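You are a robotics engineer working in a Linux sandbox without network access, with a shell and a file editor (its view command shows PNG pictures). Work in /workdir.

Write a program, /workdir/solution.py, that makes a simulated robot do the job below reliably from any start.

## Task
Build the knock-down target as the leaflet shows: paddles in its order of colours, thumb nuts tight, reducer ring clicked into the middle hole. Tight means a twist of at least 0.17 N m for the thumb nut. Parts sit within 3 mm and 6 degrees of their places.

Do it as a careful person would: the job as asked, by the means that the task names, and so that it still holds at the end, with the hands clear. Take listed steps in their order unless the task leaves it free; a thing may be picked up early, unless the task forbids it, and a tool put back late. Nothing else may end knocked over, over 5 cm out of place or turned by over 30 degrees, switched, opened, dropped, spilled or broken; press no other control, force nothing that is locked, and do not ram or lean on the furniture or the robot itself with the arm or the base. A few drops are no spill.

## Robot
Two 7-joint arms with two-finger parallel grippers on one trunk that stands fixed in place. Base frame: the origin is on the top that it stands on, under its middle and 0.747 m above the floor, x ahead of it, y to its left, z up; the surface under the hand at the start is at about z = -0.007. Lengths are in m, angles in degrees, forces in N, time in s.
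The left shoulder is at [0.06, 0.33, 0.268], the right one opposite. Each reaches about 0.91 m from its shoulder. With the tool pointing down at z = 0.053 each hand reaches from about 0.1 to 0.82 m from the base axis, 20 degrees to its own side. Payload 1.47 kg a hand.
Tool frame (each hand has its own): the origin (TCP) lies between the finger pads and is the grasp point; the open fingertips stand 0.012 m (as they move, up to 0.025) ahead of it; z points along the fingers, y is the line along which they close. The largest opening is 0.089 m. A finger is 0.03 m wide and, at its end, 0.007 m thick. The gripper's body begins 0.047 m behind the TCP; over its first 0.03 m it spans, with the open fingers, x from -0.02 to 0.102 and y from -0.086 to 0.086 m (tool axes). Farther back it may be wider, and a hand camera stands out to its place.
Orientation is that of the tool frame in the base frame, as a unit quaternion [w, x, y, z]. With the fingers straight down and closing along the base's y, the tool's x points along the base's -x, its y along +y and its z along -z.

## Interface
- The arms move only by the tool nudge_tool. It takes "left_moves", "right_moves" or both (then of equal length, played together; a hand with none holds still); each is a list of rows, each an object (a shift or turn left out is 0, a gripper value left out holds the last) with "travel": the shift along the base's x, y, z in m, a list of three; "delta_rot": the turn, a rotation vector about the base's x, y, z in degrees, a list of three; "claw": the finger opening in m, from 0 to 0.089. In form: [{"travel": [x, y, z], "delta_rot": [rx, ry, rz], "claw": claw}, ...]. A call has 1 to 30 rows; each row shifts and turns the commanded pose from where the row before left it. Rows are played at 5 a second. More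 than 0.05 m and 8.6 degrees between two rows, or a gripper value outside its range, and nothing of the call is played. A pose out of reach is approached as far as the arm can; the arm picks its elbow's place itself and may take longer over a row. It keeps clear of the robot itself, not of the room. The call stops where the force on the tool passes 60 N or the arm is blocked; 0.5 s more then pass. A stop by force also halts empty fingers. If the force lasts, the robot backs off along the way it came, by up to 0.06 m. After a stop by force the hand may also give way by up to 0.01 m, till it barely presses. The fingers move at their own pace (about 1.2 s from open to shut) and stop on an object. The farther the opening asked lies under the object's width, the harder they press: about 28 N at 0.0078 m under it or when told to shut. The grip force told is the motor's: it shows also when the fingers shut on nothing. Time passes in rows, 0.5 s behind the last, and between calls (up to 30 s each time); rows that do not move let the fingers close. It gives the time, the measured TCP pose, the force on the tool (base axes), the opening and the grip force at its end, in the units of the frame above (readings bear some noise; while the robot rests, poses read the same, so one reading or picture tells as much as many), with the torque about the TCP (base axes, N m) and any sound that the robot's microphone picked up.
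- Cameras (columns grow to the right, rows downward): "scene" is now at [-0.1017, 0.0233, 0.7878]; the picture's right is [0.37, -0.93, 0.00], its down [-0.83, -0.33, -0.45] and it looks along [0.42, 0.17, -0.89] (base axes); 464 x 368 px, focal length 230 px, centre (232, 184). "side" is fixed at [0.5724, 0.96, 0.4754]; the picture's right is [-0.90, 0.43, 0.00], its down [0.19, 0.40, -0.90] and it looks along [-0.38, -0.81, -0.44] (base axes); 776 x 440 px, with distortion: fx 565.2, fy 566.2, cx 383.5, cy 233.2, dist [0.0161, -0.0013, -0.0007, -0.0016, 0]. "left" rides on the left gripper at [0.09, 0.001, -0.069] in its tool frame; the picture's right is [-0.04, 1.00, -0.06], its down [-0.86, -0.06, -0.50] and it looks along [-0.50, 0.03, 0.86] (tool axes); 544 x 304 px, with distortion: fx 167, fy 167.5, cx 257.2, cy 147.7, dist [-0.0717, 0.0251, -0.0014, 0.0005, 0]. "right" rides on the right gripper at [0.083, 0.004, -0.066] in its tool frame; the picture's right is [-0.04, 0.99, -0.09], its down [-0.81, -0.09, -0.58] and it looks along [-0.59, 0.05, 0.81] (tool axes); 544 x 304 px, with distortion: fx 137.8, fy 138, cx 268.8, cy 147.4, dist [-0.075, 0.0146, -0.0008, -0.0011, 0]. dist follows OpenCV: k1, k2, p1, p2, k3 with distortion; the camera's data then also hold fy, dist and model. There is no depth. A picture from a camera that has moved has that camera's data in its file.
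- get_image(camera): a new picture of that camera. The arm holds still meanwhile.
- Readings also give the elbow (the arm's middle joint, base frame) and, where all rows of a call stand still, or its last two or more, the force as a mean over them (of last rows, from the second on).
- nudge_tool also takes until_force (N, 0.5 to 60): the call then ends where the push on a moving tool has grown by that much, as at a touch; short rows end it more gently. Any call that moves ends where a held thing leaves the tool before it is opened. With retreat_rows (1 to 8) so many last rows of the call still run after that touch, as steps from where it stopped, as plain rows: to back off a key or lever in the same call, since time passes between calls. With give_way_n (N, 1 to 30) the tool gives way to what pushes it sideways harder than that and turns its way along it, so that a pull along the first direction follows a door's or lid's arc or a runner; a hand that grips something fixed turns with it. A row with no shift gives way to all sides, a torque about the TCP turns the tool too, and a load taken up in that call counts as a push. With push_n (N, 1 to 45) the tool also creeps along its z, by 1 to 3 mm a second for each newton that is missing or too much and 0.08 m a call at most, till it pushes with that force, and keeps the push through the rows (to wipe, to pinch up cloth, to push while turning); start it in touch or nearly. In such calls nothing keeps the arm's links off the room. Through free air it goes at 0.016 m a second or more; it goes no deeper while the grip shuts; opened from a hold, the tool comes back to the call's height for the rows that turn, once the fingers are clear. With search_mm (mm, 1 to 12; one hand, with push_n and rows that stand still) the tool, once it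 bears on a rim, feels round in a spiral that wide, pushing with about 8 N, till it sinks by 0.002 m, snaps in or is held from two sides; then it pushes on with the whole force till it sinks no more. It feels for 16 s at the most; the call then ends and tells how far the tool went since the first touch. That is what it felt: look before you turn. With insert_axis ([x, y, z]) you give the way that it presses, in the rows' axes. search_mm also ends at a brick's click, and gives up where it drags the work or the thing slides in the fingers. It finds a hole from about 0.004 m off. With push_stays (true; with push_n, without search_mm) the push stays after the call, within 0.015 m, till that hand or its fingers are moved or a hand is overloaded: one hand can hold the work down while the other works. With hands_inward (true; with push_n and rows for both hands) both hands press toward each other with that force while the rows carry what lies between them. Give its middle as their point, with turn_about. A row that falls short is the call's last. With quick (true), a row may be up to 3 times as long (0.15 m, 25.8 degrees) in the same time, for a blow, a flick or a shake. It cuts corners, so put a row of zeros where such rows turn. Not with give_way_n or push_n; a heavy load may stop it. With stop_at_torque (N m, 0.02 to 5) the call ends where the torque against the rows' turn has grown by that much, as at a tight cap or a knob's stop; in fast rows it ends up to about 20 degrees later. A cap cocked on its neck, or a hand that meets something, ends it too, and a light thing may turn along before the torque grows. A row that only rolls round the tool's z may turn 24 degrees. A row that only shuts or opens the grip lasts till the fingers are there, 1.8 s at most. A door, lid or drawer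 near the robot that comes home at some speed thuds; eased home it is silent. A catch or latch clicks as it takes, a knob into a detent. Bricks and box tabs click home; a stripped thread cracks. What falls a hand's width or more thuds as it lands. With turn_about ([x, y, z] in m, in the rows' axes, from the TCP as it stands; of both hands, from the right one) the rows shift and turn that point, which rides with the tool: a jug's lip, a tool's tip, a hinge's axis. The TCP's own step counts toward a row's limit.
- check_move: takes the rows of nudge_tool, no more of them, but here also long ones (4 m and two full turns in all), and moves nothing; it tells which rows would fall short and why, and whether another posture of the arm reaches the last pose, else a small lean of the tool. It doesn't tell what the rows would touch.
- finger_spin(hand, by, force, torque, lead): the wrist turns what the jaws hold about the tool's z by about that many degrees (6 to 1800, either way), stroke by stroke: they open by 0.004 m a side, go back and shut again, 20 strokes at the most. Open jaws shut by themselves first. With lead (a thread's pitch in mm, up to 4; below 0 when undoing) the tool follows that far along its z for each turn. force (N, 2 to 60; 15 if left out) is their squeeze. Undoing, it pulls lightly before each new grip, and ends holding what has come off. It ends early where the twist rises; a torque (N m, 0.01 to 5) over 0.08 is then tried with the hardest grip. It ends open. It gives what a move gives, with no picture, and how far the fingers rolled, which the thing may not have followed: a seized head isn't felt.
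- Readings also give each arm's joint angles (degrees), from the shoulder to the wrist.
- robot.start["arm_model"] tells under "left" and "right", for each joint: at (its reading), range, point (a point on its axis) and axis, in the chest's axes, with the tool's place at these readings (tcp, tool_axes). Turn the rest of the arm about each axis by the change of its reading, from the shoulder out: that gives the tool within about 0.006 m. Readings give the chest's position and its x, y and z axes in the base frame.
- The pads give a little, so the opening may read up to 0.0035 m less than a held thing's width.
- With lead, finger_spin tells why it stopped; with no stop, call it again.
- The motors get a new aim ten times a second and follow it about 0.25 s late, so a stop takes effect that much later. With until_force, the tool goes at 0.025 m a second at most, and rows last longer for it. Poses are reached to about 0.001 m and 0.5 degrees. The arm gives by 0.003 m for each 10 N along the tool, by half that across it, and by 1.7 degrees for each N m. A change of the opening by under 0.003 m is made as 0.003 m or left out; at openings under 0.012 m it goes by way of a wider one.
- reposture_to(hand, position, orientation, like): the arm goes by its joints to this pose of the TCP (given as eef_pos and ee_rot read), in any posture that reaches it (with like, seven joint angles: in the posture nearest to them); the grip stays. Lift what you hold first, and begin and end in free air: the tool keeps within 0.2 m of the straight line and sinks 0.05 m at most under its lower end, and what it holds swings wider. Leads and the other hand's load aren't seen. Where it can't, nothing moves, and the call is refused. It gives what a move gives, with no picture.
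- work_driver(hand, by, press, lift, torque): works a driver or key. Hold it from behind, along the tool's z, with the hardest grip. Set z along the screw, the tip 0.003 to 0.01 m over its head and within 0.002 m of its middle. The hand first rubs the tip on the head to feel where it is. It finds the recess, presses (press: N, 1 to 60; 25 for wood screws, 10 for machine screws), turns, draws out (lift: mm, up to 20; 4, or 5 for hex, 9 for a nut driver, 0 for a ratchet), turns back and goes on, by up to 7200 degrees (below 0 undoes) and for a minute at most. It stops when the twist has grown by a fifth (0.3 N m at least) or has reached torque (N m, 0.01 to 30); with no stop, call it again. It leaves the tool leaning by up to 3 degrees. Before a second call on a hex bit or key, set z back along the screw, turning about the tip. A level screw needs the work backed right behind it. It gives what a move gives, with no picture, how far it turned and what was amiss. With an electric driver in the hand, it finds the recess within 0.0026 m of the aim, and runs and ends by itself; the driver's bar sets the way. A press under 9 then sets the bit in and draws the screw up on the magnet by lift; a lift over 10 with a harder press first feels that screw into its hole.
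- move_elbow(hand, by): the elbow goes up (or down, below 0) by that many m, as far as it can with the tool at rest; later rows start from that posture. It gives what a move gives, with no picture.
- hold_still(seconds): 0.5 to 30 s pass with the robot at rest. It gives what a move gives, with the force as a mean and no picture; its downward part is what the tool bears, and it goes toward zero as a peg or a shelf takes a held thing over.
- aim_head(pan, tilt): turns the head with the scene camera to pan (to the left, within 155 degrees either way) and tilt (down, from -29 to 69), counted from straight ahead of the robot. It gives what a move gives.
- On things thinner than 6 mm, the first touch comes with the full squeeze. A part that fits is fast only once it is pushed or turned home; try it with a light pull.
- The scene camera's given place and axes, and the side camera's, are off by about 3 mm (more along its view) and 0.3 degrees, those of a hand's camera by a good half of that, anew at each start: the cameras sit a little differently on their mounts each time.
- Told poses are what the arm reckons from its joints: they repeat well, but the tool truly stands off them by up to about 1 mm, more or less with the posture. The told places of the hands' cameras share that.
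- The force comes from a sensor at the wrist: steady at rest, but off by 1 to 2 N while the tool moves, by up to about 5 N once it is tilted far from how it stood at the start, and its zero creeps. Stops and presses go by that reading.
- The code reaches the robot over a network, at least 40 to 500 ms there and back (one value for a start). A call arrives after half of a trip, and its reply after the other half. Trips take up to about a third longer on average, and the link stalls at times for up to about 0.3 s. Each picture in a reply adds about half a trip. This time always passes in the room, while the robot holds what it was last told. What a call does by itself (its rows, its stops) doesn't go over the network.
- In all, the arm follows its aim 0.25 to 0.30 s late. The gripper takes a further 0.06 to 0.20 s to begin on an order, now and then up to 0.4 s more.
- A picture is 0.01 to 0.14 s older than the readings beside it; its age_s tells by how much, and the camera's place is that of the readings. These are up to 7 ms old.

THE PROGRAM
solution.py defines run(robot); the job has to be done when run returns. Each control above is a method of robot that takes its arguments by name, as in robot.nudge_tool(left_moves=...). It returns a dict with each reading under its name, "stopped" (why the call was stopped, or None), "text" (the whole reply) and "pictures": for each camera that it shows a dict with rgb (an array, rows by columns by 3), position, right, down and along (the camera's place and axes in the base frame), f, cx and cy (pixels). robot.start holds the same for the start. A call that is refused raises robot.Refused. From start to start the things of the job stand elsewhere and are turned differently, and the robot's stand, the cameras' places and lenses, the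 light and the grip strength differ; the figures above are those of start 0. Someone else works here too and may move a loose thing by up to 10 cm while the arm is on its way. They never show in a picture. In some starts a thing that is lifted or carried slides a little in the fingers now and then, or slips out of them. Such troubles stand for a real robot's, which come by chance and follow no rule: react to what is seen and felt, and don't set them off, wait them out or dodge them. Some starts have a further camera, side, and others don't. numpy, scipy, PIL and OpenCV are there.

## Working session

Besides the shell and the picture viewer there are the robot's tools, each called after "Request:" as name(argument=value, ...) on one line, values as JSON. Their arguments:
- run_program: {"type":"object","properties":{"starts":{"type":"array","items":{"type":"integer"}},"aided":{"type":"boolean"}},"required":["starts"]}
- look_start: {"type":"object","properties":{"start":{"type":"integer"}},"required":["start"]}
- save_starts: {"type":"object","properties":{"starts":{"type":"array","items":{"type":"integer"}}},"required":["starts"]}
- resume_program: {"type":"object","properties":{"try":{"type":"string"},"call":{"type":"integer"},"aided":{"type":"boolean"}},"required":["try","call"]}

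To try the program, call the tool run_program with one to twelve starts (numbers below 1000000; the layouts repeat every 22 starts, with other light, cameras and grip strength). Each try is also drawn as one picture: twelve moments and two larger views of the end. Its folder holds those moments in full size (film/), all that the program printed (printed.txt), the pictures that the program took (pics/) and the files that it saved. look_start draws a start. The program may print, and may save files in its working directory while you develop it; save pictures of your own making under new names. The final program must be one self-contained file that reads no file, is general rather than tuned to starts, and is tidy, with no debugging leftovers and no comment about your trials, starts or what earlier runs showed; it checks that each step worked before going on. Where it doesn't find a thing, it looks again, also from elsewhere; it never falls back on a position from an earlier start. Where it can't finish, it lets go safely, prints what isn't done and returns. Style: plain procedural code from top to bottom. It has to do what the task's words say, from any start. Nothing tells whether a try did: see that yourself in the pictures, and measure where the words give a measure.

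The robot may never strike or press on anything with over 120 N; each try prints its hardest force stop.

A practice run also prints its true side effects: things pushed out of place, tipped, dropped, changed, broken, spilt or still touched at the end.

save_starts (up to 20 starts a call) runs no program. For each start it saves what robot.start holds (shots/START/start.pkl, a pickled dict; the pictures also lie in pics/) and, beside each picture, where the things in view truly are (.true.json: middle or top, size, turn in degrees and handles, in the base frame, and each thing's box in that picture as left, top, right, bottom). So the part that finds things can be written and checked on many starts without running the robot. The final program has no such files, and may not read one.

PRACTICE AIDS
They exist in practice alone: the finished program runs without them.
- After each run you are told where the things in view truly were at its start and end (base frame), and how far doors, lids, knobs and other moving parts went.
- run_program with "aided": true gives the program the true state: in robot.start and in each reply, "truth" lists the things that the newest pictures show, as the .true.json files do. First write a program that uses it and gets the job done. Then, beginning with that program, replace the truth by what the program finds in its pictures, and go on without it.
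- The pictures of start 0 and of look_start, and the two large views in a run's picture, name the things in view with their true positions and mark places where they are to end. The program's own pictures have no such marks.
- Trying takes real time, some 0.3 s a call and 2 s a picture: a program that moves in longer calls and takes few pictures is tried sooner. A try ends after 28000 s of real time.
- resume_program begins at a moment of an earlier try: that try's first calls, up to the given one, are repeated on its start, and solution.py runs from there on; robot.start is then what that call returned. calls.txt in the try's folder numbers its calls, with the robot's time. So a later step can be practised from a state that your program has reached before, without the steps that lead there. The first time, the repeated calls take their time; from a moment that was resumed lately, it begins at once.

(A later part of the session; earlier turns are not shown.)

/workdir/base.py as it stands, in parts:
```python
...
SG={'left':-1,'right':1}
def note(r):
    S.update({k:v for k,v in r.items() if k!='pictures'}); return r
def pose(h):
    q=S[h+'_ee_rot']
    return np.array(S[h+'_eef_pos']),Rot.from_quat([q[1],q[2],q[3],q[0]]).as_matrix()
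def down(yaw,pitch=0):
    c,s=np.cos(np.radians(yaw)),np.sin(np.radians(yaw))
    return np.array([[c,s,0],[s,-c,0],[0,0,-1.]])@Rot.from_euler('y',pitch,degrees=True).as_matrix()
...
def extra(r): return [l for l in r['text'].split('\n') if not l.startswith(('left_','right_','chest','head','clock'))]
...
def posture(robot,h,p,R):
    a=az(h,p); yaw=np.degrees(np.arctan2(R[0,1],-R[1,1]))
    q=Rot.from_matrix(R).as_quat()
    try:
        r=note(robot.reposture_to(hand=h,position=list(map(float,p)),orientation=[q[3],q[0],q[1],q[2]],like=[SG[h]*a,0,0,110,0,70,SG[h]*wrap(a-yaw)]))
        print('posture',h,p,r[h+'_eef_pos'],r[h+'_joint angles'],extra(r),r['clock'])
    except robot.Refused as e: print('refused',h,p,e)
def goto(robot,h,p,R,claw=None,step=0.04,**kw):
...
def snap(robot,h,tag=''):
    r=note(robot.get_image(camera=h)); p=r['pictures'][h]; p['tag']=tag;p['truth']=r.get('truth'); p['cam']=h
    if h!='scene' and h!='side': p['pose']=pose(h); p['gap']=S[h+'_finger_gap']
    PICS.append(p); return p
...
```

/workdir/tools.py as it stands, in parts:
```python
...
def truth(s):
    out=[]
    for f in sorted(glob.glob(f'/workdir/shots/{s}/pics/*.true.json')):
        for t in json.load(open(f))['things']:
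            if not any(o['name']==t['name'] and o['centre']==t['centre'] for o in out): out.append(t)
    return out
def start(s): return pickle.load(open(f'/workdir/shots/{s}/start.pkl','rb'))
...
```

View /workdir/v/a.png

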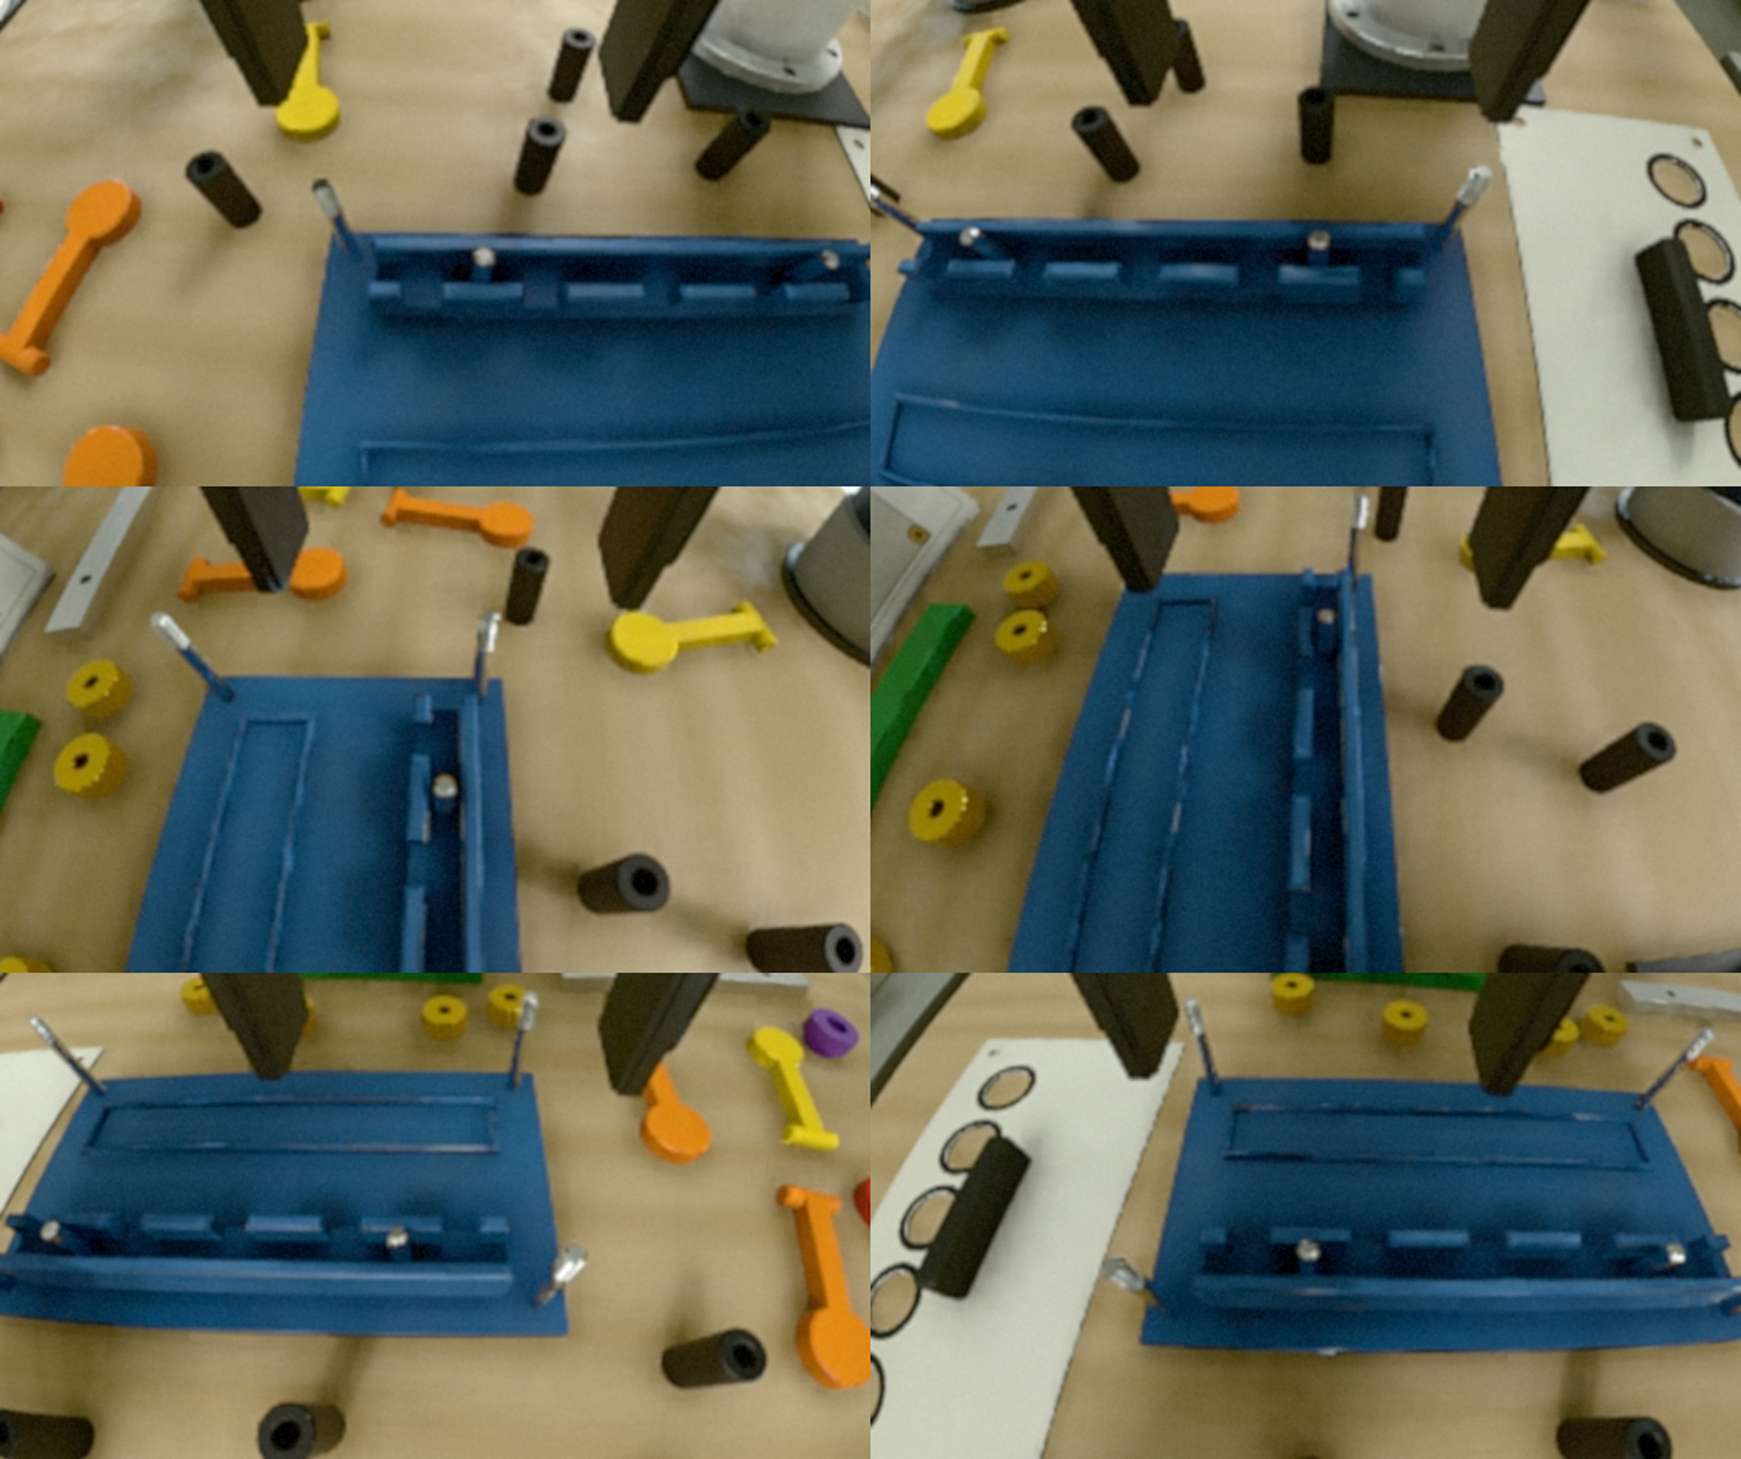

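View /workdir/v/b.png

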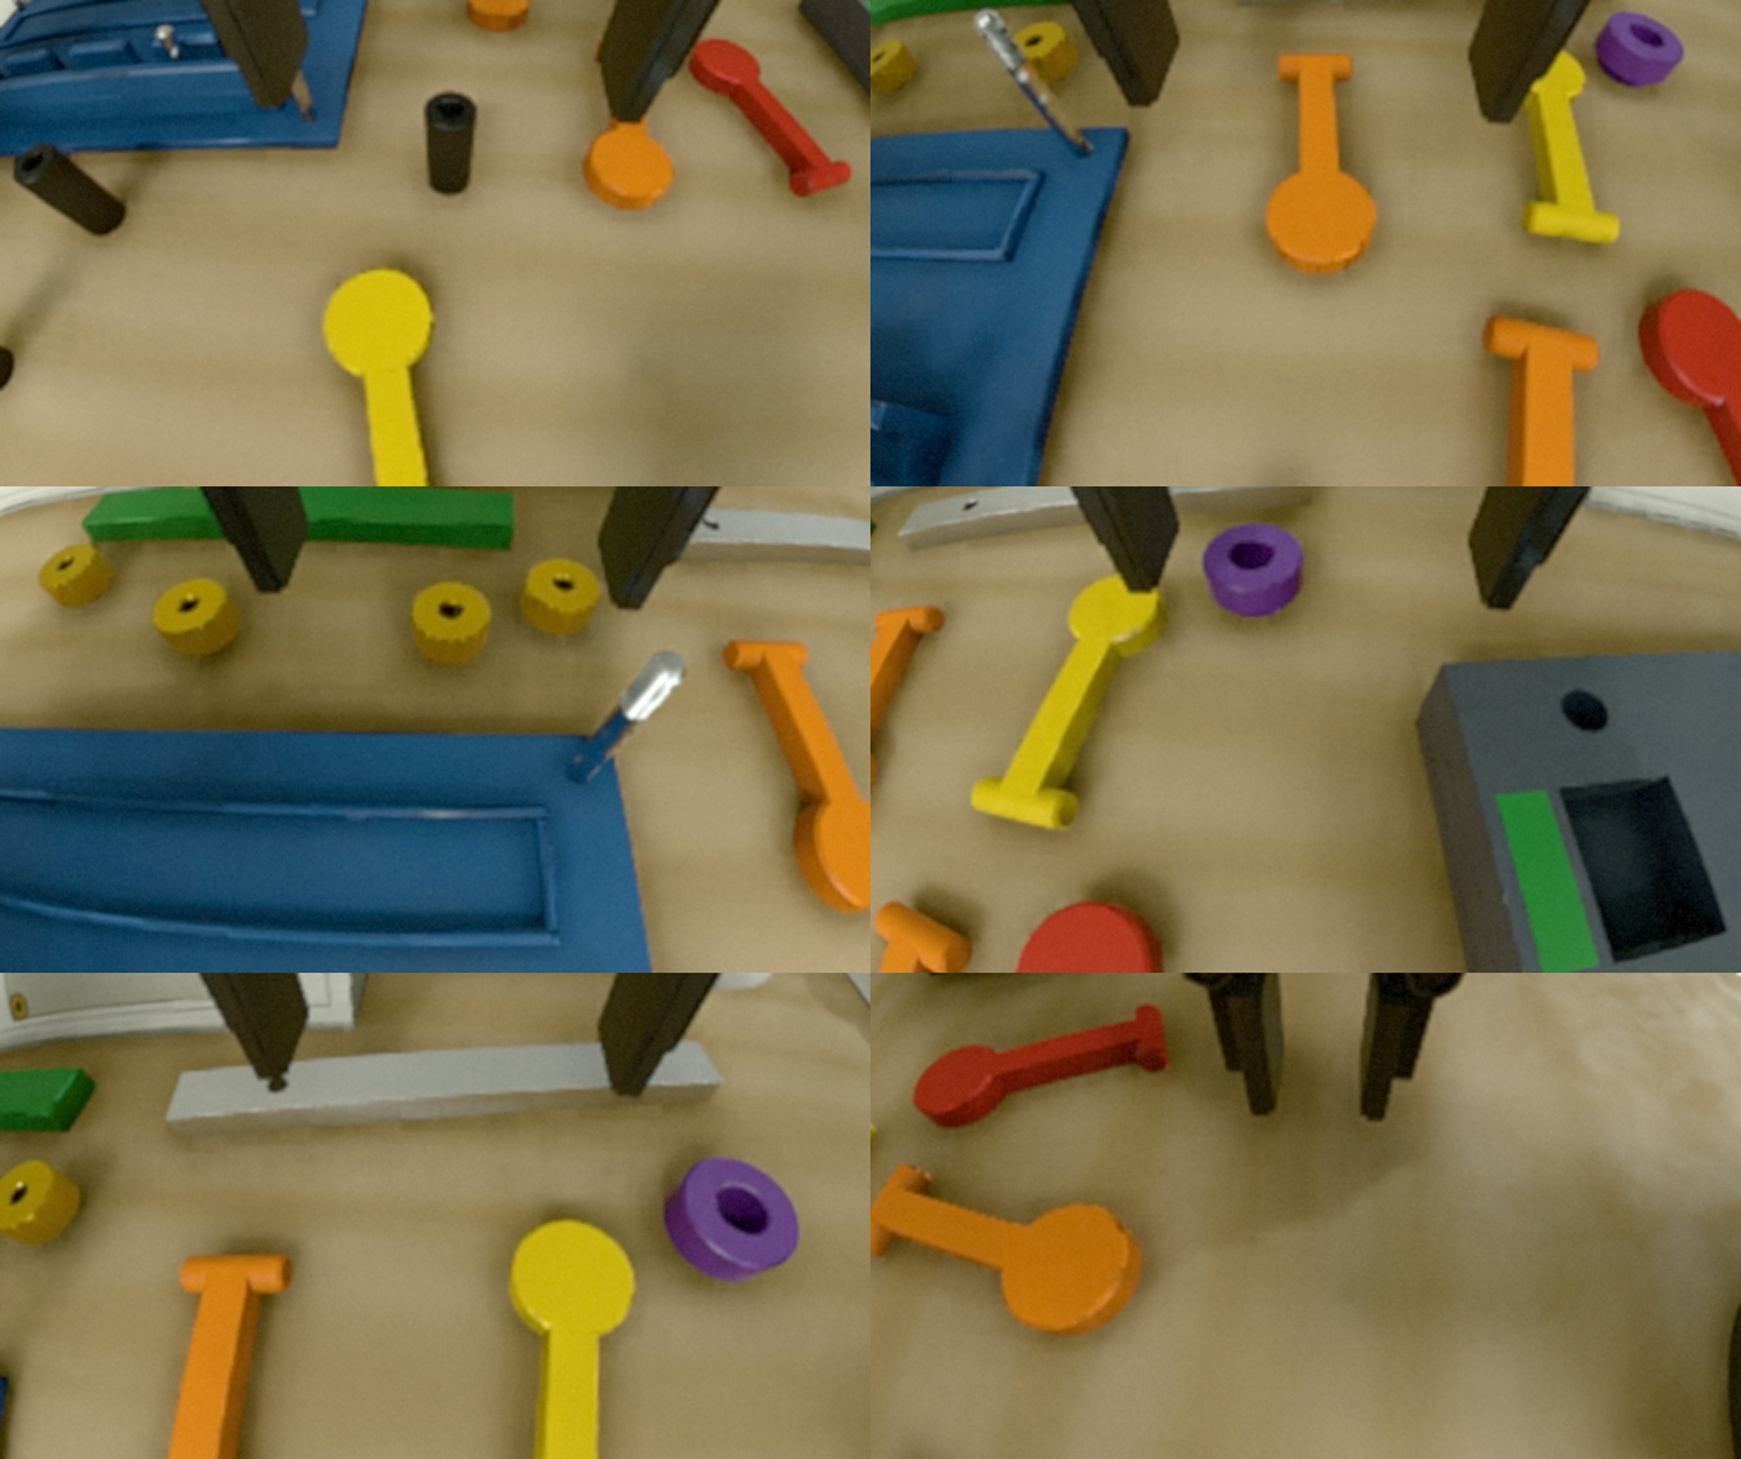

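```bash
cd /workdir
cat base.py > solution.py; cat >> solution.py <<'E'
def main(robot):
    T=robot.start['truth']
    if isinstance(T,dict): T=T['things']
    b=[t for t in T if t['name']=='target back'][0]['centre']
    for h in ('left','right'):
        p,R=pose(h); goto(robot,h,[p[0]-0.05,p[1],0.36],R)
    posture(robot,'left',[0.33,0.66,0.36],down(50))
    posture(robot,'right',[0.42,-0.4,0.36],down(60))
    note(robot.aim_head(pan=15,tilt=63)); snap(robot,'scene','head')
    h='right'
    posture(robot,h,[b[0],b[1]-0.3,0.3],down(90))
    for dy in (-0.32,-0.19,-0.06,0.07,0.2):
        R=down(90,25)
        goto(robot,h,np.array([b[0]-0.01,b[1]+dy,0.28])-R@[0.09,0,-0.067],R); snap(robot,h,'survey')
    def calib(h,yaws):
        for y in yaws:
            goto(robot,h,[b[0],b[1],0.15],down(y)); snap(robot,h,'calib')
        goto(robot,h,[b[0],b[1],0.085],down(y)); snap(robot,h,'calib')
        goto(robot,h,[b[0],b[1],0.22],down(y)); snap(robot,h,'calib')
    goto(robot,h,[b[0],b[1],0.15],down(90))
    for t in T:
        if t['name']=='spacer':
            c=np.array(t['centre']); p,_=pose(h); o=''
            for y in (-45,0,45,90,135,180):
                r=robot.check_move(right_moves=[{'delta_rot':[0,0,y-90]},{'travel':[c[0]-p[0],c[1]-p[1],0.1-p[2]]},{'travel':[0,0,c[2]+0.028-0.1]}])
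                o+='Y' if 'every row' in r['text'] else '-'
            print(c,o)
    calib(h,(0,90,180))
    R=down(180,-25)
    goto(robot,h,[b[0]+0.08,b[1]-0.07,0.2],R); snap(robot,h,'leaf')
    goto(robot,h,[b[0]+0.14,b[1]-0.07,0.15],R); snap(robot,h,'leaf')
    goto(robot,h,[b[0],b[1]-0.07,0.15],down(120))
    for dx,dy,y in ((0.06,0,180),(0.1,-0.22,180),(-0.06,-0.25,90),(-0.14,-0.05,0)):
        goto(robot,h,[b[0]+dx,b[1]+dy,0.1],down(y)); snap(robot,h,'close')
    goto(robot,h,[b[0],b[1]-0.2,0.3],down(60))
    posture(robot,'right',[0.42,-0.4,0.36],down(60))
    h='left'
    posture(robot,h,[b[0]+0.05,b[1]+0.24,0.25],down(0))
    snap(robot,h,'plate')
    goto(robot,h,[b[0],b[1]+0.24,0.12],down(0)); snap(robot,h,'plate')
    goto(robot,h,[b[0]+0.03,b[1],0.15],down(0))
    calib(h,(90,0,-90))
E
```

```text
(no output)
```

Request:
run_program(starts=[0,12], aided=true)

```text
start 0: the program ran to its end; ended at 91 s after 82 calls; force stops 0; side effects: none; picture: runs/005_start0/film.png
truly, at the start (base frame, m): target back middle [0.304, 0.203, 0.021], turned -91.0 degrees; buffer strip middle [0.464, 0.172, -0.001], turned -95.0 degrees; yellow paddle middle [0.35, -0.071, -0.002], turned -92.0 degrees; orange paddle middle [0.228, -0.131, -0.002], turned 106.0 degrees; red paddle middle [0.237, -0.05, -0.002], turned 106.0 degrees; orange paddle middle [0.122, 0.063, -0.002], turned -54.0 degrees; yellow paddle middle [0.344, 0.004, -0.002], turned -104.0 degrees; keeper bar middle [0.481, -0.101, -0.002], turned -76.0 degrees; spacer middle [0.181, 0.293, 0.01], turned -158.0 degrees; spacer middle [0.183, 0.239, 0.01], turned 149.0 degrees; spacer middle [0.181, 0.101, 0.01], turned 175.0 degrees; spacer middle [0.113, 0.124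, 0.01], turned -178.0 degrees; face plate middle [0.313, 0.426, 0.003], turned 3.0 degrees; thumb nut middle [0.4, 0.291, 0.001], turned 153.0 degrees; thumb nut middle [0.404, 0.213, 0.001], turned -141.0 degrees; thumb nut middle [0.403, 0.116, 0.001], turned 154.0 degrees
truly, at the end (base frame, m): target back middle [0.304, 0.203, 0.021], turned -91.0 degrees; buffer strip middle [0.464, 0.172, -0.001], turned -95.0 degrees; yellow paddle middle [0.35, -0.071, -0.002], turned -92.0 degrees; orange paddle middle [0.228, -0.131, -0.002], turned 106.0 degrees; red paddle middle [0.237, -0.05, -0.002], turned 106.0 degrees; orange paddle middle [0.122, 0.063, -0.002], turned -54.0 degrees; yellow paddle middle [0.344, 0.004, -0.002], turned -104.0 degrees; keeper bar middle [0.481, -0.101, -0.002], turned -76.0 degrees; spacer middle [0.181, 0.293, 0.01], turned -158.0 degrees; spacer middle [0.183, 0.239, 0.01], turned 149.0 degrees; spacer middle [0.181, 0.101, 0.01], turned 175.0 degrees; spacer middle [0.113, 0.124, 0.01], turned -178.0 degrees; face plate middle [0.313, 0.426, 0.003], turned 3.0 degrees; thumb nut middle [0.4, 0.291, 0.001], turned 153.0 degrees; thumb nut middle [0.404, 0.213, 0.001], turned -141.0 degrees; thumb nut middle [0.403, 0.116, 0.001], turned 154.0 degrees
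posture left [0.33, 0.66, 0.36] [0.3306, 0.6598, 0.3604] [-48.5, -9.7, -2.0, 105.6, -0.1, 84.2, -0.6] [] 6.0
posture right [0.42, -0.4, 0.36] [0.4203, -0.3989, 0.3598] [-10.0, -21.1, -0.6, 116.2, -0.4, 85.0, -70.6] [] 9.0
posture right [0.304, -0.09699999999999998, 0.3] [0.3051, -0.0972, 0.3006] [43.1, -27.6, 0.4, 131.1, 0.2, 76.4, -46.5] [] 13.3
[0.181 0.293 0.01 ] ------
[0.183 0.239 0.01 ] ------
[0.181 0.101 0.01 ] YYYYYY
[0.113 0.124 0.01 ] YYYYYY
posture right [0.42, -0.4, 0.36] [0.4201, -0.3995, 0.3599] [-9.9, -21.2, -0.7, 116.3, -0.4, 85.0, -70.7] [] 69.2
posture left [0.354, 0.443, 0.25] [0.3535, 0.4425, 0.2497] [-14.7, -32.0, -5.1, 142.5, -3.2, 69.3, -18.0] [] 70.8

start 12: the program ran to its end; ended at 87 s after 82 calls; force stops 0; side effects: none; picture: runs/005_start12/film.png
truly, at the start (base frame, m): target back middle [0.274, 0.224, 0.019], turned -88.0 degrees; buffer strip middle [0.458, 0.222, -0.003], turned -89.0 degrees; yellow paddle middle [0.146, 0.048, -0.004], turned -68.0 degrees; orange paddle middle [0.37, 0.045, -0.004], turned -80.0 degrees; red paddle middle [0.342, -0.027, -0.004], turned -111.0 degrees; orange paddle middle [0.231, -0.022, -0.004], turned -67.0 degrees; yellow paddle middle [0.177, -0.133, -0.004], turned -78.0 degrees; keeper bar middle [0.46, -0.049, -0.004], turned -99.0 degrees; spacer middle [0.173, 0.298, 0.008], turned -154.0 degrees; spacer middle [0.17, 0.243, 0.008], turned -178.0 degrees; spacer middle [0.151, 0.141, 0.008], turned 154.0 degrees; spacer middle [0.089, 0.137, 0.008], turned -146.0 degrees; face plate middle [0.322, 0.471, 0.002], turned 6.0 degrees; thumb nut middle [0.377, 0.31, -0.001], turned -139.0 degrees; thumb nut middle [0.371, 0.232, -0.001], turned -123.0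 degrees; thumb nut middle [0.391, 0.154, -0.001], turned -179.0 degrees
truly, at the end (base frame, m): target back middle [0.274, 0.224, 0.019], turned -88.0 degrees; buffer strip middle [0.458, 0.222, -0.003], turned -89.0 degrees; yellow paddle middle [0.146, 0.048, -0.004], turned -68.0 degrees; orange paddle middle [0.37, 0.045, -0.004], turned -80.0 degrees; red paddle middle [0.342, -0.027, -0.004], turned -111.0 degrees; orange paddle middle [0.231, -0.022, -0.004], turned -67.0 degrees; yellow paddle middle [0.177, -0.133, -0.004], turned -78.0 degrees; keeper bar middle [0.46, -0.049, -0.004], turned -99.0 degrees; spacer middle [0.173, 0.298, 0.008], turned -154.0 degrees; spacer middle [0.17, 0.243, 0.008], turned -178.0 degrees; spacer middle [0.151, 0.141, 0.008], turned 154.0 degrees; spacer middle [0.089, 0.137, 0.008], turned -146.0 degrees; face plate middle [0.322, 0.471, 0.002], turned 6.0 degrees; thumb nut middle [0.377, 0.31, -0.001], turned -139.0 degrees; thumb nut middle [0.371, 0.232, -0.001], turned -123.0 degrees; thumb nut middle [0.391, 0.154, -0.001], turned -179.0 degrees
posture left [0.33, 0.66, 0.36] [0.3297, 0.6598, 0.3593] [-47.4, -10.0, -3.1, 106.1, -0.3, 83.8, -0.2] [] 6.2
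posture right [0.42, -0.4, 0.36] [0.4201, -0.3995, 0.3595] [-9.5, -21.4, -1.2, 116.5, -0.4, 84.7, -70.7] [] 9.2
posture right [0.274, -0.07599999999999998, 0.3] [0.274, -0.0753, 0.3002] [50.2, -28.6, -0.1, 131.9, -0.2, 76.8, -39.8] [] 12.9
[0.173 0.298 0.008] ------
[0.17  0.243 0.008] ------
[0.151 0.141 0.008] YYYY-Y
[0.089 0.137 0.008] YYYY-Y
goto right [0.134, 0.174, 0.1] 0.0076 None ['right hand out of reach, approached as far as the arm can: row 12 (row 12: the arm would meet the other arm; short by 0.008 m and 3.0 degrees)', "right joints allow a turn about the tool's z of: [100.0, -290.0]"] [65.9, 16.5, 16.1, 119.5, -6.9, 44.8, 83.3]
posture right [0.42, -0.4, 0.36] [0.4199, -0.4001, 0.3596] [-10.3, -21.4, -0.5, 116.6, -0.2, 84.6, -71.0] [] 67.8
posture left [0.324, 0.46399999999999997, 0.25] [0.3236, 0.4639, 0.2491] [-27.2, -35.9, 0.4, 145.2, -0.1, 70.6, -26.9] [] 69.5
```

```bash
cd /workdir; cp solution.py collect1.py; python3 -c "
from tools import *
L=[]
for s in range(22):
    for t in truth(s):
        if t['name']=='spacer': L.append((round(np.hypot(t['centre'][0]-.06,t['centre'][1]-.33),3).item(),t['centre'][:2],s))
print(sorted(L)[:22]); print(sorted(L,key=lambda l:np.hypot(*l[1]))[:5])
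for s in range(22):
    sp=[t['centre'][:2] for t in truth(s) if t['name']=='spacer']
    print(s,round(min(np.hypot(a[0]-b[0],a[1]-b[1]) for a in sp for b in sp if a!=b),3),end='; ')
import collections
D=collections.defaultdict(list)
for s in range(22):
    T=truth(s); k=[t for t in T if t['name']=='target back'][0]['size'][0]/240
    for t in T: D[t['name'].split()[-1]].append(np.array(t['size'])/k)
for k,v in D.items(): print(k,np.mean(v,0).round(2))
"
cat base.py > solution.py; cat >> solution.py <<'E'
def main(robot):
    for h in ('left','right'):
        p,R=pose(h); goto(robot,h,[p[0]-0.05,p[1],0.36],R)
    h='right'
    posture(robot,h,[0.3,0.0,0.2],down(70))
    for park in ((50,0.43,0.36),(75,0.55,0.4),(20,0.45,0.45)):
        a=np.radians(park[0])
        posture(robot,'left',[0.06+park[1]*np.cos(a),0.33+park[1]*np.sin(a),park[2]],down(park[0]))
        for c in ((0.18,0.339),(0.16,0.30),(0.173,0.298),(0.145,0.253),(0.183,0.239),(0.109,0.201),(0.09,0.09),(0.062,0.128),(0.12,0.24)):
            p,R=pose(h); o=''
            for y,pt in ((75,0),(75,15),(75,30),(75,45),(105,15),(105,30),(105,45),(135,30),(135,45),(165,30)):
                rv=np.degrees(Rot.from_matrix(down(y,pt)@R.T).as_rotvec())
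                r=robot.check_move(right_moves=[{'delta_rot':rv.tolist(),'travel':[c[0]-p[0],c[1]-p[1],0.1-p[2]]},{'travel':[0,0,0.03-0.1]}])
                o+='Y' if 'every row' in r['text'] else 'o' if 'other arm' in r['text'] else 'b' if 'body' in r['text'] else '-'
            print(c,o)
E
```

```text
[(0.115, [0.145, 0.253], 5), (0.116, [0.176, 0.327], 11), (0.117, [0.17, 0.291], 18), (0.117, [0.173, 0.298], 12), (0.12, [0.174, 0.291], 5), (0.121, [0.138, 0.237], 9), (0.123, [0.18, 0.302], 13), (0.127, [0.145, 0.235], 20), (0.127, [0.181, 0.293], 0), (0.132, [0.164, 0.248], 7), (0.132, [0.192, 0.326], 17), (0.133, [0.182, 0.276], 21), (0.133, [0.189, 0.296], 7), (0.134, [0.167, 0.25], 11), (0.138, [0.109, 0.201], 3), (0.139, [0.176, 0.253], 2), (0.139, [0.183, 0.266], 1), (0.14, [0.17, 0.243], 12), (0.146, [0.172, 0.236], 15), (0.146, [0.176, 0.241], 19), (0.146, [0.206, 0.339], 6), (0.151, [0.118, 0.191], 20)]
[(0.242, [0.089, 0.09], 3), (0.202, [0.062, 0.128], 3), (0.195, [0.089, 0.137], 12), (0.213, [0.113, 0.124], 0), (0.278, [0.157, 0.07], 13)]
0 0.054; 1 0.068; 2 0.075; 3 0.047; 4 0.036; 5 0.031; 6 0.041; 7 0.054; 8 0.056; 9 0.043; 10 0.044; 11 0.069; 12 0.055; 13 0.073; 14 0.034; 15 0.052; 16 0.049; 17 0.056; 18 0.041; 19 0.05; 20 0.052; 21 0.056; back [240.   130.1   58.08]
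strip [189.89  23.99  11.95]
paddle [32.   88.95 10.05]
bar [193.88  21.91  11.09]
spacer [16.02 16.02 35.71]
plate [240.   130.1   21.91]
nut [24.99 24.99 16.02]
```

Request:
run_program(starts=[0], aided=true)

```text
start 0: the program ran to its end; ended at 72 s after 276 calls; force stops 0; side effects: none; picture: runs/006_start0/film.png
truly, at the start (base frame, m): target back middle [0.304, 0.203, 0.021], turned -91.0 degrees; buffer strip middle [0.464, 0.172, -0.001], turned -95.0 degrees; yellow paddle middle [0.35, -0.071, -0.002], turned -92.0 degrees; orange paddle middle [0.228, -0.131, -0.002], turned 106.0 degrees; red paddle middle [0.237, -0.05, -0.002], turned 106.0 degrees; orange paddle middle [0.122, 0.063, -0.002], turned -54.0 degrees; yellow paddle middle [0.344, 0.004, -0.002], turned -104.0 degrees; keeper bar middle [0.481, -0.101, -0.002], turned -76.0 degrees; spacer middle [0.181, 0.293, 0.01], turned -158.0 degrees; spacer middle [0.183, 0.239, 0.01], turned 149.0 degrees; spacer middle [0.181, 0.101, 0.01], turned 175.0 degrees; spacer middle [0.113, 0.124, 0.01], turned -178.0 degrees; face plate middle [0.313, 0.426, 0.003], turned 3.0 degrees; thumb nut middle [0.4, 0.291, 0.001], turned 153.0 degrees; thumb nut middle [0.404, 0.213, 0.001], turned -141.0 degrees; thumb nut middle [0.403, 0.116, 0.001], turned 154.0 degrees
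truly, at the end (base frame, m): target back middle [0.304, 0.203, 0.021], turned -91.0 degrees; buffer strip middle [0.464, 0.172, -0.001], turned -95.0 degrees; yellow paddle middle [0.35, -0.071, -0.002], turned -92.0 degrees; orange paddle middle [0.228, -0.131, -0.002], turned 106.0 degrees; red paddle middle [0.237, -0.05, -0.002], turned 106.0 degrees; orange paddle middle [0.122, 0.063, -0.002], turned -54.0 degrees; yellow paddle middle [0.344, 0.004, -0.002], turned -104.0 degrees; keeper bar middle [0.481, -0.101, -0.002], turned -76.0 degrees; spacer middle [0.181, 0.293, 0.01], turned -158.0 degrees; spacer middle [0.183, 0.239, 0.01], turned 149.0 degrees; spacer middle [0.181, 0.101, 0.01], turned 175.0 degrees; spacer middle [0.113, 0.124, 0.01], turned -178.0 degrees; face plate middle [0.313, 0.426, 0.003], turned 3.0 degrees; thumb nut middle [0.4, 0.291, 0.001], turned 153.0 degrees; thumb nut middle [0.404, 0.213, 0.001], turned -141.0 degrees; thumb nut middle [0.403, 0.116, 0.001], turned 154.0 degrees
posture right [0.3, 0.0, 0.2] [0.2996, -0.0002, 0.1997] [49.0, -10.0, 4.7, 132.6, 1.0, 57.3, -16.7] [] 5.7
posture left [np.float64(0.3363986721652119), np.float64(0.6593991105411605), 0.36] [0.3364, 0.6592, 0.3604] [-50.2, -9.1, 0.1, 105.1, 0.2, 84.1, 0.0] [] 9.2
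(0.18, 0.339) oooooobbbo
(0.16, 0.3) oooooooooo
(0.173, 0.298) oooooooooo
(0.145, 0.253) oooooooooo
(0.183, 0.239) ooYYYoYoYo
(0.109, 0.201) oooYooYYYY
(0.09, 0.09) YYYbYYbYYY
(0.062, 0.128) YYYbYYYYYY
(0.12, 0.24) oooooooooo
posture left [np.float64(0.2023504748063864), np.float64(0.8612592044589877), 0.4] [0.2019, 0.862, 0.4003] [-71.6, 18.8, -4.8, 64.3, 1.5, 96.9, -0.9] [] 30.5
(0.18, 0.339) oooooooooo
(0.16, 0.3) oooooooooo
(0.173, 0.298) oooooooooo
(0.145, 0.253) oooooooooo
(0.183, 0.239) oYYYooYoYY
(0.109, 0.201) bYYYoYYYYY
(0.09, 0.09) YYYbYYbYYY
(0.062, 0.128) YYYbYYYYYY
(0.12, 0.24) ooobooYoYo
posture left [np.float64(0.4828616793536588), np.float64(0.4839090644965509), 0.45] [0.4829, 0.4826, 0.4507] [-26.0, -0.6, 6.2, 80.6, -0.2, 99.9, 0.3] [] 52.2
(0.18, 0.339) oooobbbbbo
(0.16, 0.3) ooobobbobo
(0.173, 0.298) ooobobbbYo
(0.145, 0.253) ooobooYooo
(0.183, 0.239) ooYYYYYYYY
(0.109, 0.201) oooooooooo
(0.09, 0.09) YYYbYYbYYY
(0.062, 0.128) YYYbYYYYYY
(0.12, 0.24) oooooooooo
```

```bash
cd /workdir; cat base.py > solution.py; cat >> solution.py <<'E'
import re
def main(robot):
    for h in ('left','right'):
        p,R=pose(h); goto(robot,h,[p[0]-0.05,p[1],0.36],R,claw=0.03)
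    posture(robot,'right',[0.42,-0.4,0.36],down(60))
    h='left'
    def probe(h,angs,oris,r0=0.25):
        for a in angs:
            d=np.array([np.cos(np.radians(a)),np.sin(np.radians(a)),0]); o=''
            for y,pt in oris:
                if h=='left': y+=a
                p,R=pose(h)
                rv=np.degrees(Rot.from_matrix(down(y,pt)@R.T).as_rotvec())
                r=robot.check_move(**{h+'_moves':[{'delta_rot':rv.tolist()},{'travel':(np.array([0.06,0.33,0.035])+r0*d-p).tolist()},{'travel':(-r0*d).tolist()}]})
                t=r['text']; m=re.search(r'\(row (\d): (.*?); short by ([\d.]+)',t)
                o+=' %s/%s/%s'%(m.group(1),m.group(2).split()[-1],m.group(3)) if m else t
            print(h,a,o)
        print(t)
    posture(robot,h,[0.33,0.25,0.2],down(-20))
    for c in ((0.173,0.298),(0.145,0.253)):
        for y in (-110,-20,70):
            p,R=pose(h)
            r=robot.check_move(left_moves=[{'delta_rot':[0,0,y+20]},{'travel':[c[0]-p[0],c[1]-p[1],0.1-p[2]]},{'travel':[0,0,0.035-0.1]}]); print(c,y,r['text'])
    probe(h,(0,-45),((0,0),(90,0),(-90,0),(0,-10),(0,-20),(150,15),(-150,15)))
    q=Rot.from_matrix(down(-20)).as_quat()
    for like in ([20,-20,0,140,170,-50,-170],):
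        try:
            r=note(robot.reposture_to(hand=h,position=[0.30,0.25,0.15],orientation=[q[3],q[0],q[1],q[2]],like=like)); print(r['left_joint angles'],extra(r))
            probe(h,(0,-45),((0,0),(45,0),(90,0),(-45,0),(-90,0)))
        except robot.Refused as e: print(e)
    posture(robot,'left',[0.33,0.66,0.36],down(50))
    h='right'
    posture(robot,h,[0.3,0.0,0.2],down(70))
    probe(h,(-15,-45,-70),((-15,0),(30,0),(75,0),(120,0),(165,0),(75,30),(120,30),(120,50),(-60,-15)))
E
```

```text
(no output)
```

Request:
run_program(starts=[0], aided=true)

```text
start 0: the program ran to its end; ended at 35 s after 64 calls; force stops 0; side effects: none; picture: runs/007_start0/film.png
truly, at the start (base frame, m): target back middle [0.304, 0.203, 0.021], turned -91.0 degrees; buffer strip middle [0.464, 0.172, -0.001], turned -95.0 degrees; yellow paddle middle [0.35, -0.071, -0.002], turned -92.0 degrees; orange paddle middle [0.228, -0.131, -0.002], turned 106.0 degrees; red paddle middle [0.237, -0.05, -0.002], turned 106.0 degrees; orange paddle middle [0.122, 0.063, -0.002], turned -54.0 degrees; yellow paddle middle [0.344, 0.004, -0.002], turned -104.0 degrees; keeper bar middle [0.481, -0.101, -0.002], turned -76.0 degrees; spacer middle [0.181, 0.293, 0.01], turned -158.0 degrees; spacer middle [0.183, 0.239, 0.01], turned 149.0 degrees; spacer middle [0.181, 0.101, 0.01], turned 175.0 degrees; spacer middle [0.113, 0.124, 0.01], turned -178.0 degrees; face plate middle [0.313, 0.426, 0.003], turned 3.0 degrees; thumb nut middle [0.4, 0.291, 0.001], turned 153.0 degrees; thumb nut middle [0.404, 0.213, 0.001], turned -141.0 degrees; thumb nut middle [0.403, 0.116, 0.001], turned 154.0 degrees
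truly, at the end (base frame, m): target back middle [0.304, 0.203, 0.021], turned -91.0 degrees; buffer strip middle [0.464, 0.172, -0.001], turned -95.0 degrees; yellow paddle middle [0.35, -0.071, -0.002], turned -92.0 degrees; orange paddle middle [0.228, -0.131, -0.002], turned 106.0 degrees; red paddle middle [0.237, -0.05, -0.002], turned 106.0 degrees; orange paddle middle [0.122, 0.063, -0.002], turned -54.0 degrees; yellow paddle middle [0.344, 0.004, -0.002], turned -104.0 degrees; keeper bar middle [0.481, -0.101, -0.002], turned -76.0 degrees; spacer middle [0.181, 0.293, 0.01], turned -158.0 degrees; spacer middle [0.183, 0.239, 0.01], turned 149.0 degrees; spacer middle [0.181, 0.101, 0.01], turned 175.0 degrees; spacer middle [0.113, 0.124, 0.01], turned -178.0 degrees; face plate middle [0.313, 0.426, 0.003], turned 3.0 degrees; thumb nut middle [0.4, 0.291, 0.001], turned 153.0 degrees; thumb nut middle [0.404, 0.213, 0.001], turned -141.0 degrees; thumb nut middle [0.403, 0.116, 0.001], turned 154.0 degrees
t by 0.024 m and 0.0 degrees; no clear posture reaches the last pose from here; it does with the tool turned by [10.0, 28.0, 0.0] degrees about the base axes)
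(0.145, 0.253) -110 left hand would fall short: row 2, 3 (row 2: joint 2, 4 at its end (1 is at the shoulder); short by 0.023 m and 0.0 degrees; no clear posture reaches the last pose from here; it does with the tool turned by [10.0, 28.0, 0.0] degrees about the base axes)
(0.145, 0.253) -20 left hand would fall short: row 2, 3 (row 2: joint 2, 4 at its end (1 is at the shoulder); short by 0.023 m and 0.0 degrees; no clear posture reaches the last pose from here; it does with the tool turned by [14.0, -5.0, 0.0] degrees about the base axes)
(0.145, 0.253) 70 left hand would fall short: row 2, 3 (row 2: joint 2, 4 at its end (1 is at the shoulder); short by 0.023 m and 0.0 degrees; no clear posture reaches the last pose from here; it does with the tool turned by [10.0, 28.0, 0.0] degrees about the base axes)
left 0  3/shoulder)/0.174 3/shoulder)/0.174 3/body/0.188 3/body/0.134 3/body/0.1 3/body/0.145 3/body/0.14
left -45  3/shoulder)/0.175 3/shoulder)/0.175 3/shoulder)/0.175 3/shoulder)/0.134 3/body/0.096 3/body/0.149 3/body/0.132
left hand would fall short: row 3 (row 3: the arm would meet the robot's body; short by 0.132 m and 0.0 degrees; no clear posture reaches the last pose from here)
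[53.2, -7.4, -31.6, 137.6, 174.7, -48.8, -174.6] []
left 0  3/body/0.129 3/body/0.126 3/body/0.152 3/body/0.13 2/shoulder)/0.068
left -45  3/body/0.124 3/body/0.124 3/body/0.146 3/body/0.151 1/shoulder)/0.001
left hand would fall short: row 1, 2, 3 (row 1: joint 6, 7 at its end (1 is at the shoulder); short by 0.001 m and 39.0 degrees; no clear posture reaches the last pose from here)
posture left [0.33, 0.66, 0.36] [0.3292, 0.6604, 0.3602] [-47.1, -10.0, -3.4, 106.0, -0.5, 83.9, -0.5] [] 26.1
posture right [0.3, 0.0, 0.2] [0.3008, -0.0004, 0.2001] [53.0, -9.8, 0.9, 132.3, 0.0, 57.5, -16.2] [] 29.1
right -15  3/arm/0.174 3/arm/0.176 3/arm/0.177 3/arm/0.167 3/arm/0.182 3/body/0.147 3/body/0.113 3/body/0.118 3/arm/0.132
right -45  3/arm/0.178 3/arm/0.178 3/arm/0.178 3/arm/0.18 3/arm/0.181 3/body/0.108 3/body/0.12 3/body/0.107 3/arm/0.119
right -70  3/arm/0.159 3/arm/0.161 3/arm/0.161 3/body/0.172 3/arm/0.163 3/body/0.111 3/body/0.116 3/body/0.103 3/arm/0.102
right hand would fall short: row 3 (row 3: the arm would meet the other arm; short by 0.102 m and 0.0 degrees; no clear posture reaches the last pose from here)
```

```bash
cd /workdir; head -c 2600 runs/007*/printed.txt
```

```text
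posture right [0.42, -0.4, 0.36] [0.4207, -0.3997, 0.3604] [-9.5, -20.9, -1.1, 115.9, -0.4, 85.2, -70.6] [] 5.5
posture left [0.33, 0.25, 0.2] [0.3297, 0.2492, 0.2003] [48.8, -42.5, -28.5, 153.5, -20.7, 66.5, 15.3] [] 8.8
(0.173, 0.298) -110 left hand would fall short: row 2, 3 (row 2: joint 4 at its end (1 is at the shoulder); short by 0.024 m and 0.0 degrees; no clear posture reaches the last pose from here; it does with the tool turned by [10.0, 28.0, 0.0] degrees about the base axes)
(0.173, 0.298) -20 left hand would fall short: row 2, 3 (row 2: joint 2, 4 at its end (1 is at the shoulder); short by 0.018 m and 0.0 degrees; no clear posture reaches the last pose from here; it does with the tool turned by [-6.0, 14.0, 0.0] degrees about the base axes)
(0.173, 0.298) 70 left hand would fall short: row 2, 3 (row 2: joint 4 at its end (1 is at the shoulder); short by 0.024 m and 0.0 degrees; no clear posture reaches the last pose from here; it does with the tool turned by [10.0, 28.0, 0.0] degrees about the base axes)
(0.145, 0.253) -110 left hand would fall short: row 2, 3 (row 2: joint 2, 4 at its end (1 is at the shoulder); short by 0.023 m and 0.0 degrees; no clear posture reaches the last pose from here; it does with the tool turned by [10.0, 28.0, 0.0] degrees about the base axes)
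(0.145, 0.253) -20 left hand would fall short: row 2, 3 (row 2: joint 2, 4 at its end (1 is at the shoulder); short by 0.023 m and 0.0 degrees; no clear posture reaches the last pose from here; it does with the tool turned by [14.0, -5.0, 0.0] degrees about the base axes)
(0.145, 0.253) 70 left hand would fall short: row 2, 3 (row 2: joint 2, 4 at its end (1 is at the shoulder); short by 0.023 m and 0.0 degrees; no clear posture reaches the last pose from here; it does with the tool turned by [10.0, 28.0, 0.0] degrees about the base axes)
left 0  3/shoulder)/0.174 3/shoulder)/0.174 3/body/0.188 3/body/0.134 3/body/0.1 3/body/0.145 3/body/0.14
left -45  3/shoulder)/0.175 3/shoulder)/0.175 3/shoulder)/0.175 3/shoulder)/0.134 3/body/0.096 3/body/0.149 3/body/0.132
left hand would fall short: row 3 (row 3: the arm would meet the robot's body; short by 0.132 m and 0.0 degrees; no clear posture reaches the last pose from here)
[53.2, -7.4, -31.6, 137.6, 174.7, -48.8, -174.6] []
left 0  3/body/0.129 3/body/0.126 3/body/0.152 3/body/0.13 2/shoulder)/0.068
left -45  3/body/0.124 3/body/0.124 3/body/0.146 3/body/0.151 1/shoulder)/0.001
left hand would fall short: row 1, 2, 3 (row 1: joint 6, 7 at its end (1 is at the shoulder); short by 0.001 m and 39.0 degrees; no clear posture r
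```

```bash
cd /workdir
cat base.py > solution.py; cat >> solution.py <<'E'
import re
def main(robot):
    for h in ('left','right'):
        p,R=pose(h); goto(robot,h,[p[0]-0.05,p[1],0.36],R,claw=0.03)
    def probe(h,angs,oris,r0=0.23):
        o=''
        for a in angs:
            d=np.array([np.cos(np.radians(a)),np.sin(np.radians(a)),0]); o+=' |%d'%a
            for y,pt in oris:
                p,R=pose(h)
                rv=np.degrees(Rot.from_matrix(down(y,pt)@R.T).as_rotvec())
                r=robot.check_move(**{h+'_moves':[{'delta_rot':rv.tolist()},{'travel':(np.array([0.06,0.33,0.06])+r0*d-p).tolist()},{'travel':(-r0*d).tolist()}]})
                t=r['text']; m=re.search(r'\(row (\d): (.*?); short by ([\d.]+)',t)
                o+=' %s%s%s'%(m.group(1),m.group(2).split()[-1][0],m.group(3)[1:]) if m else t
        print(o)
    h='right'
    posture(robot,'left',[0.33,0.66,0.36],down(50))
    posture(robot,h,[0.3,0.0,0.2],down(70))
    for a,r in ((35,.5),(50,.55),(70,.5),(90,.5),(110,.5),(130,.5),(150,.5)):
        posture(robot,'left',[round(0.06+r*np.cos(np.radians(a)).item(),3),round(0.33+r*np.sin(np.radians(a)).item(),3),0.4],down(a))
        probe(h,(10,0,-15,-45),((75,0),(90,30)))
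E
```

```text
(no output)
```

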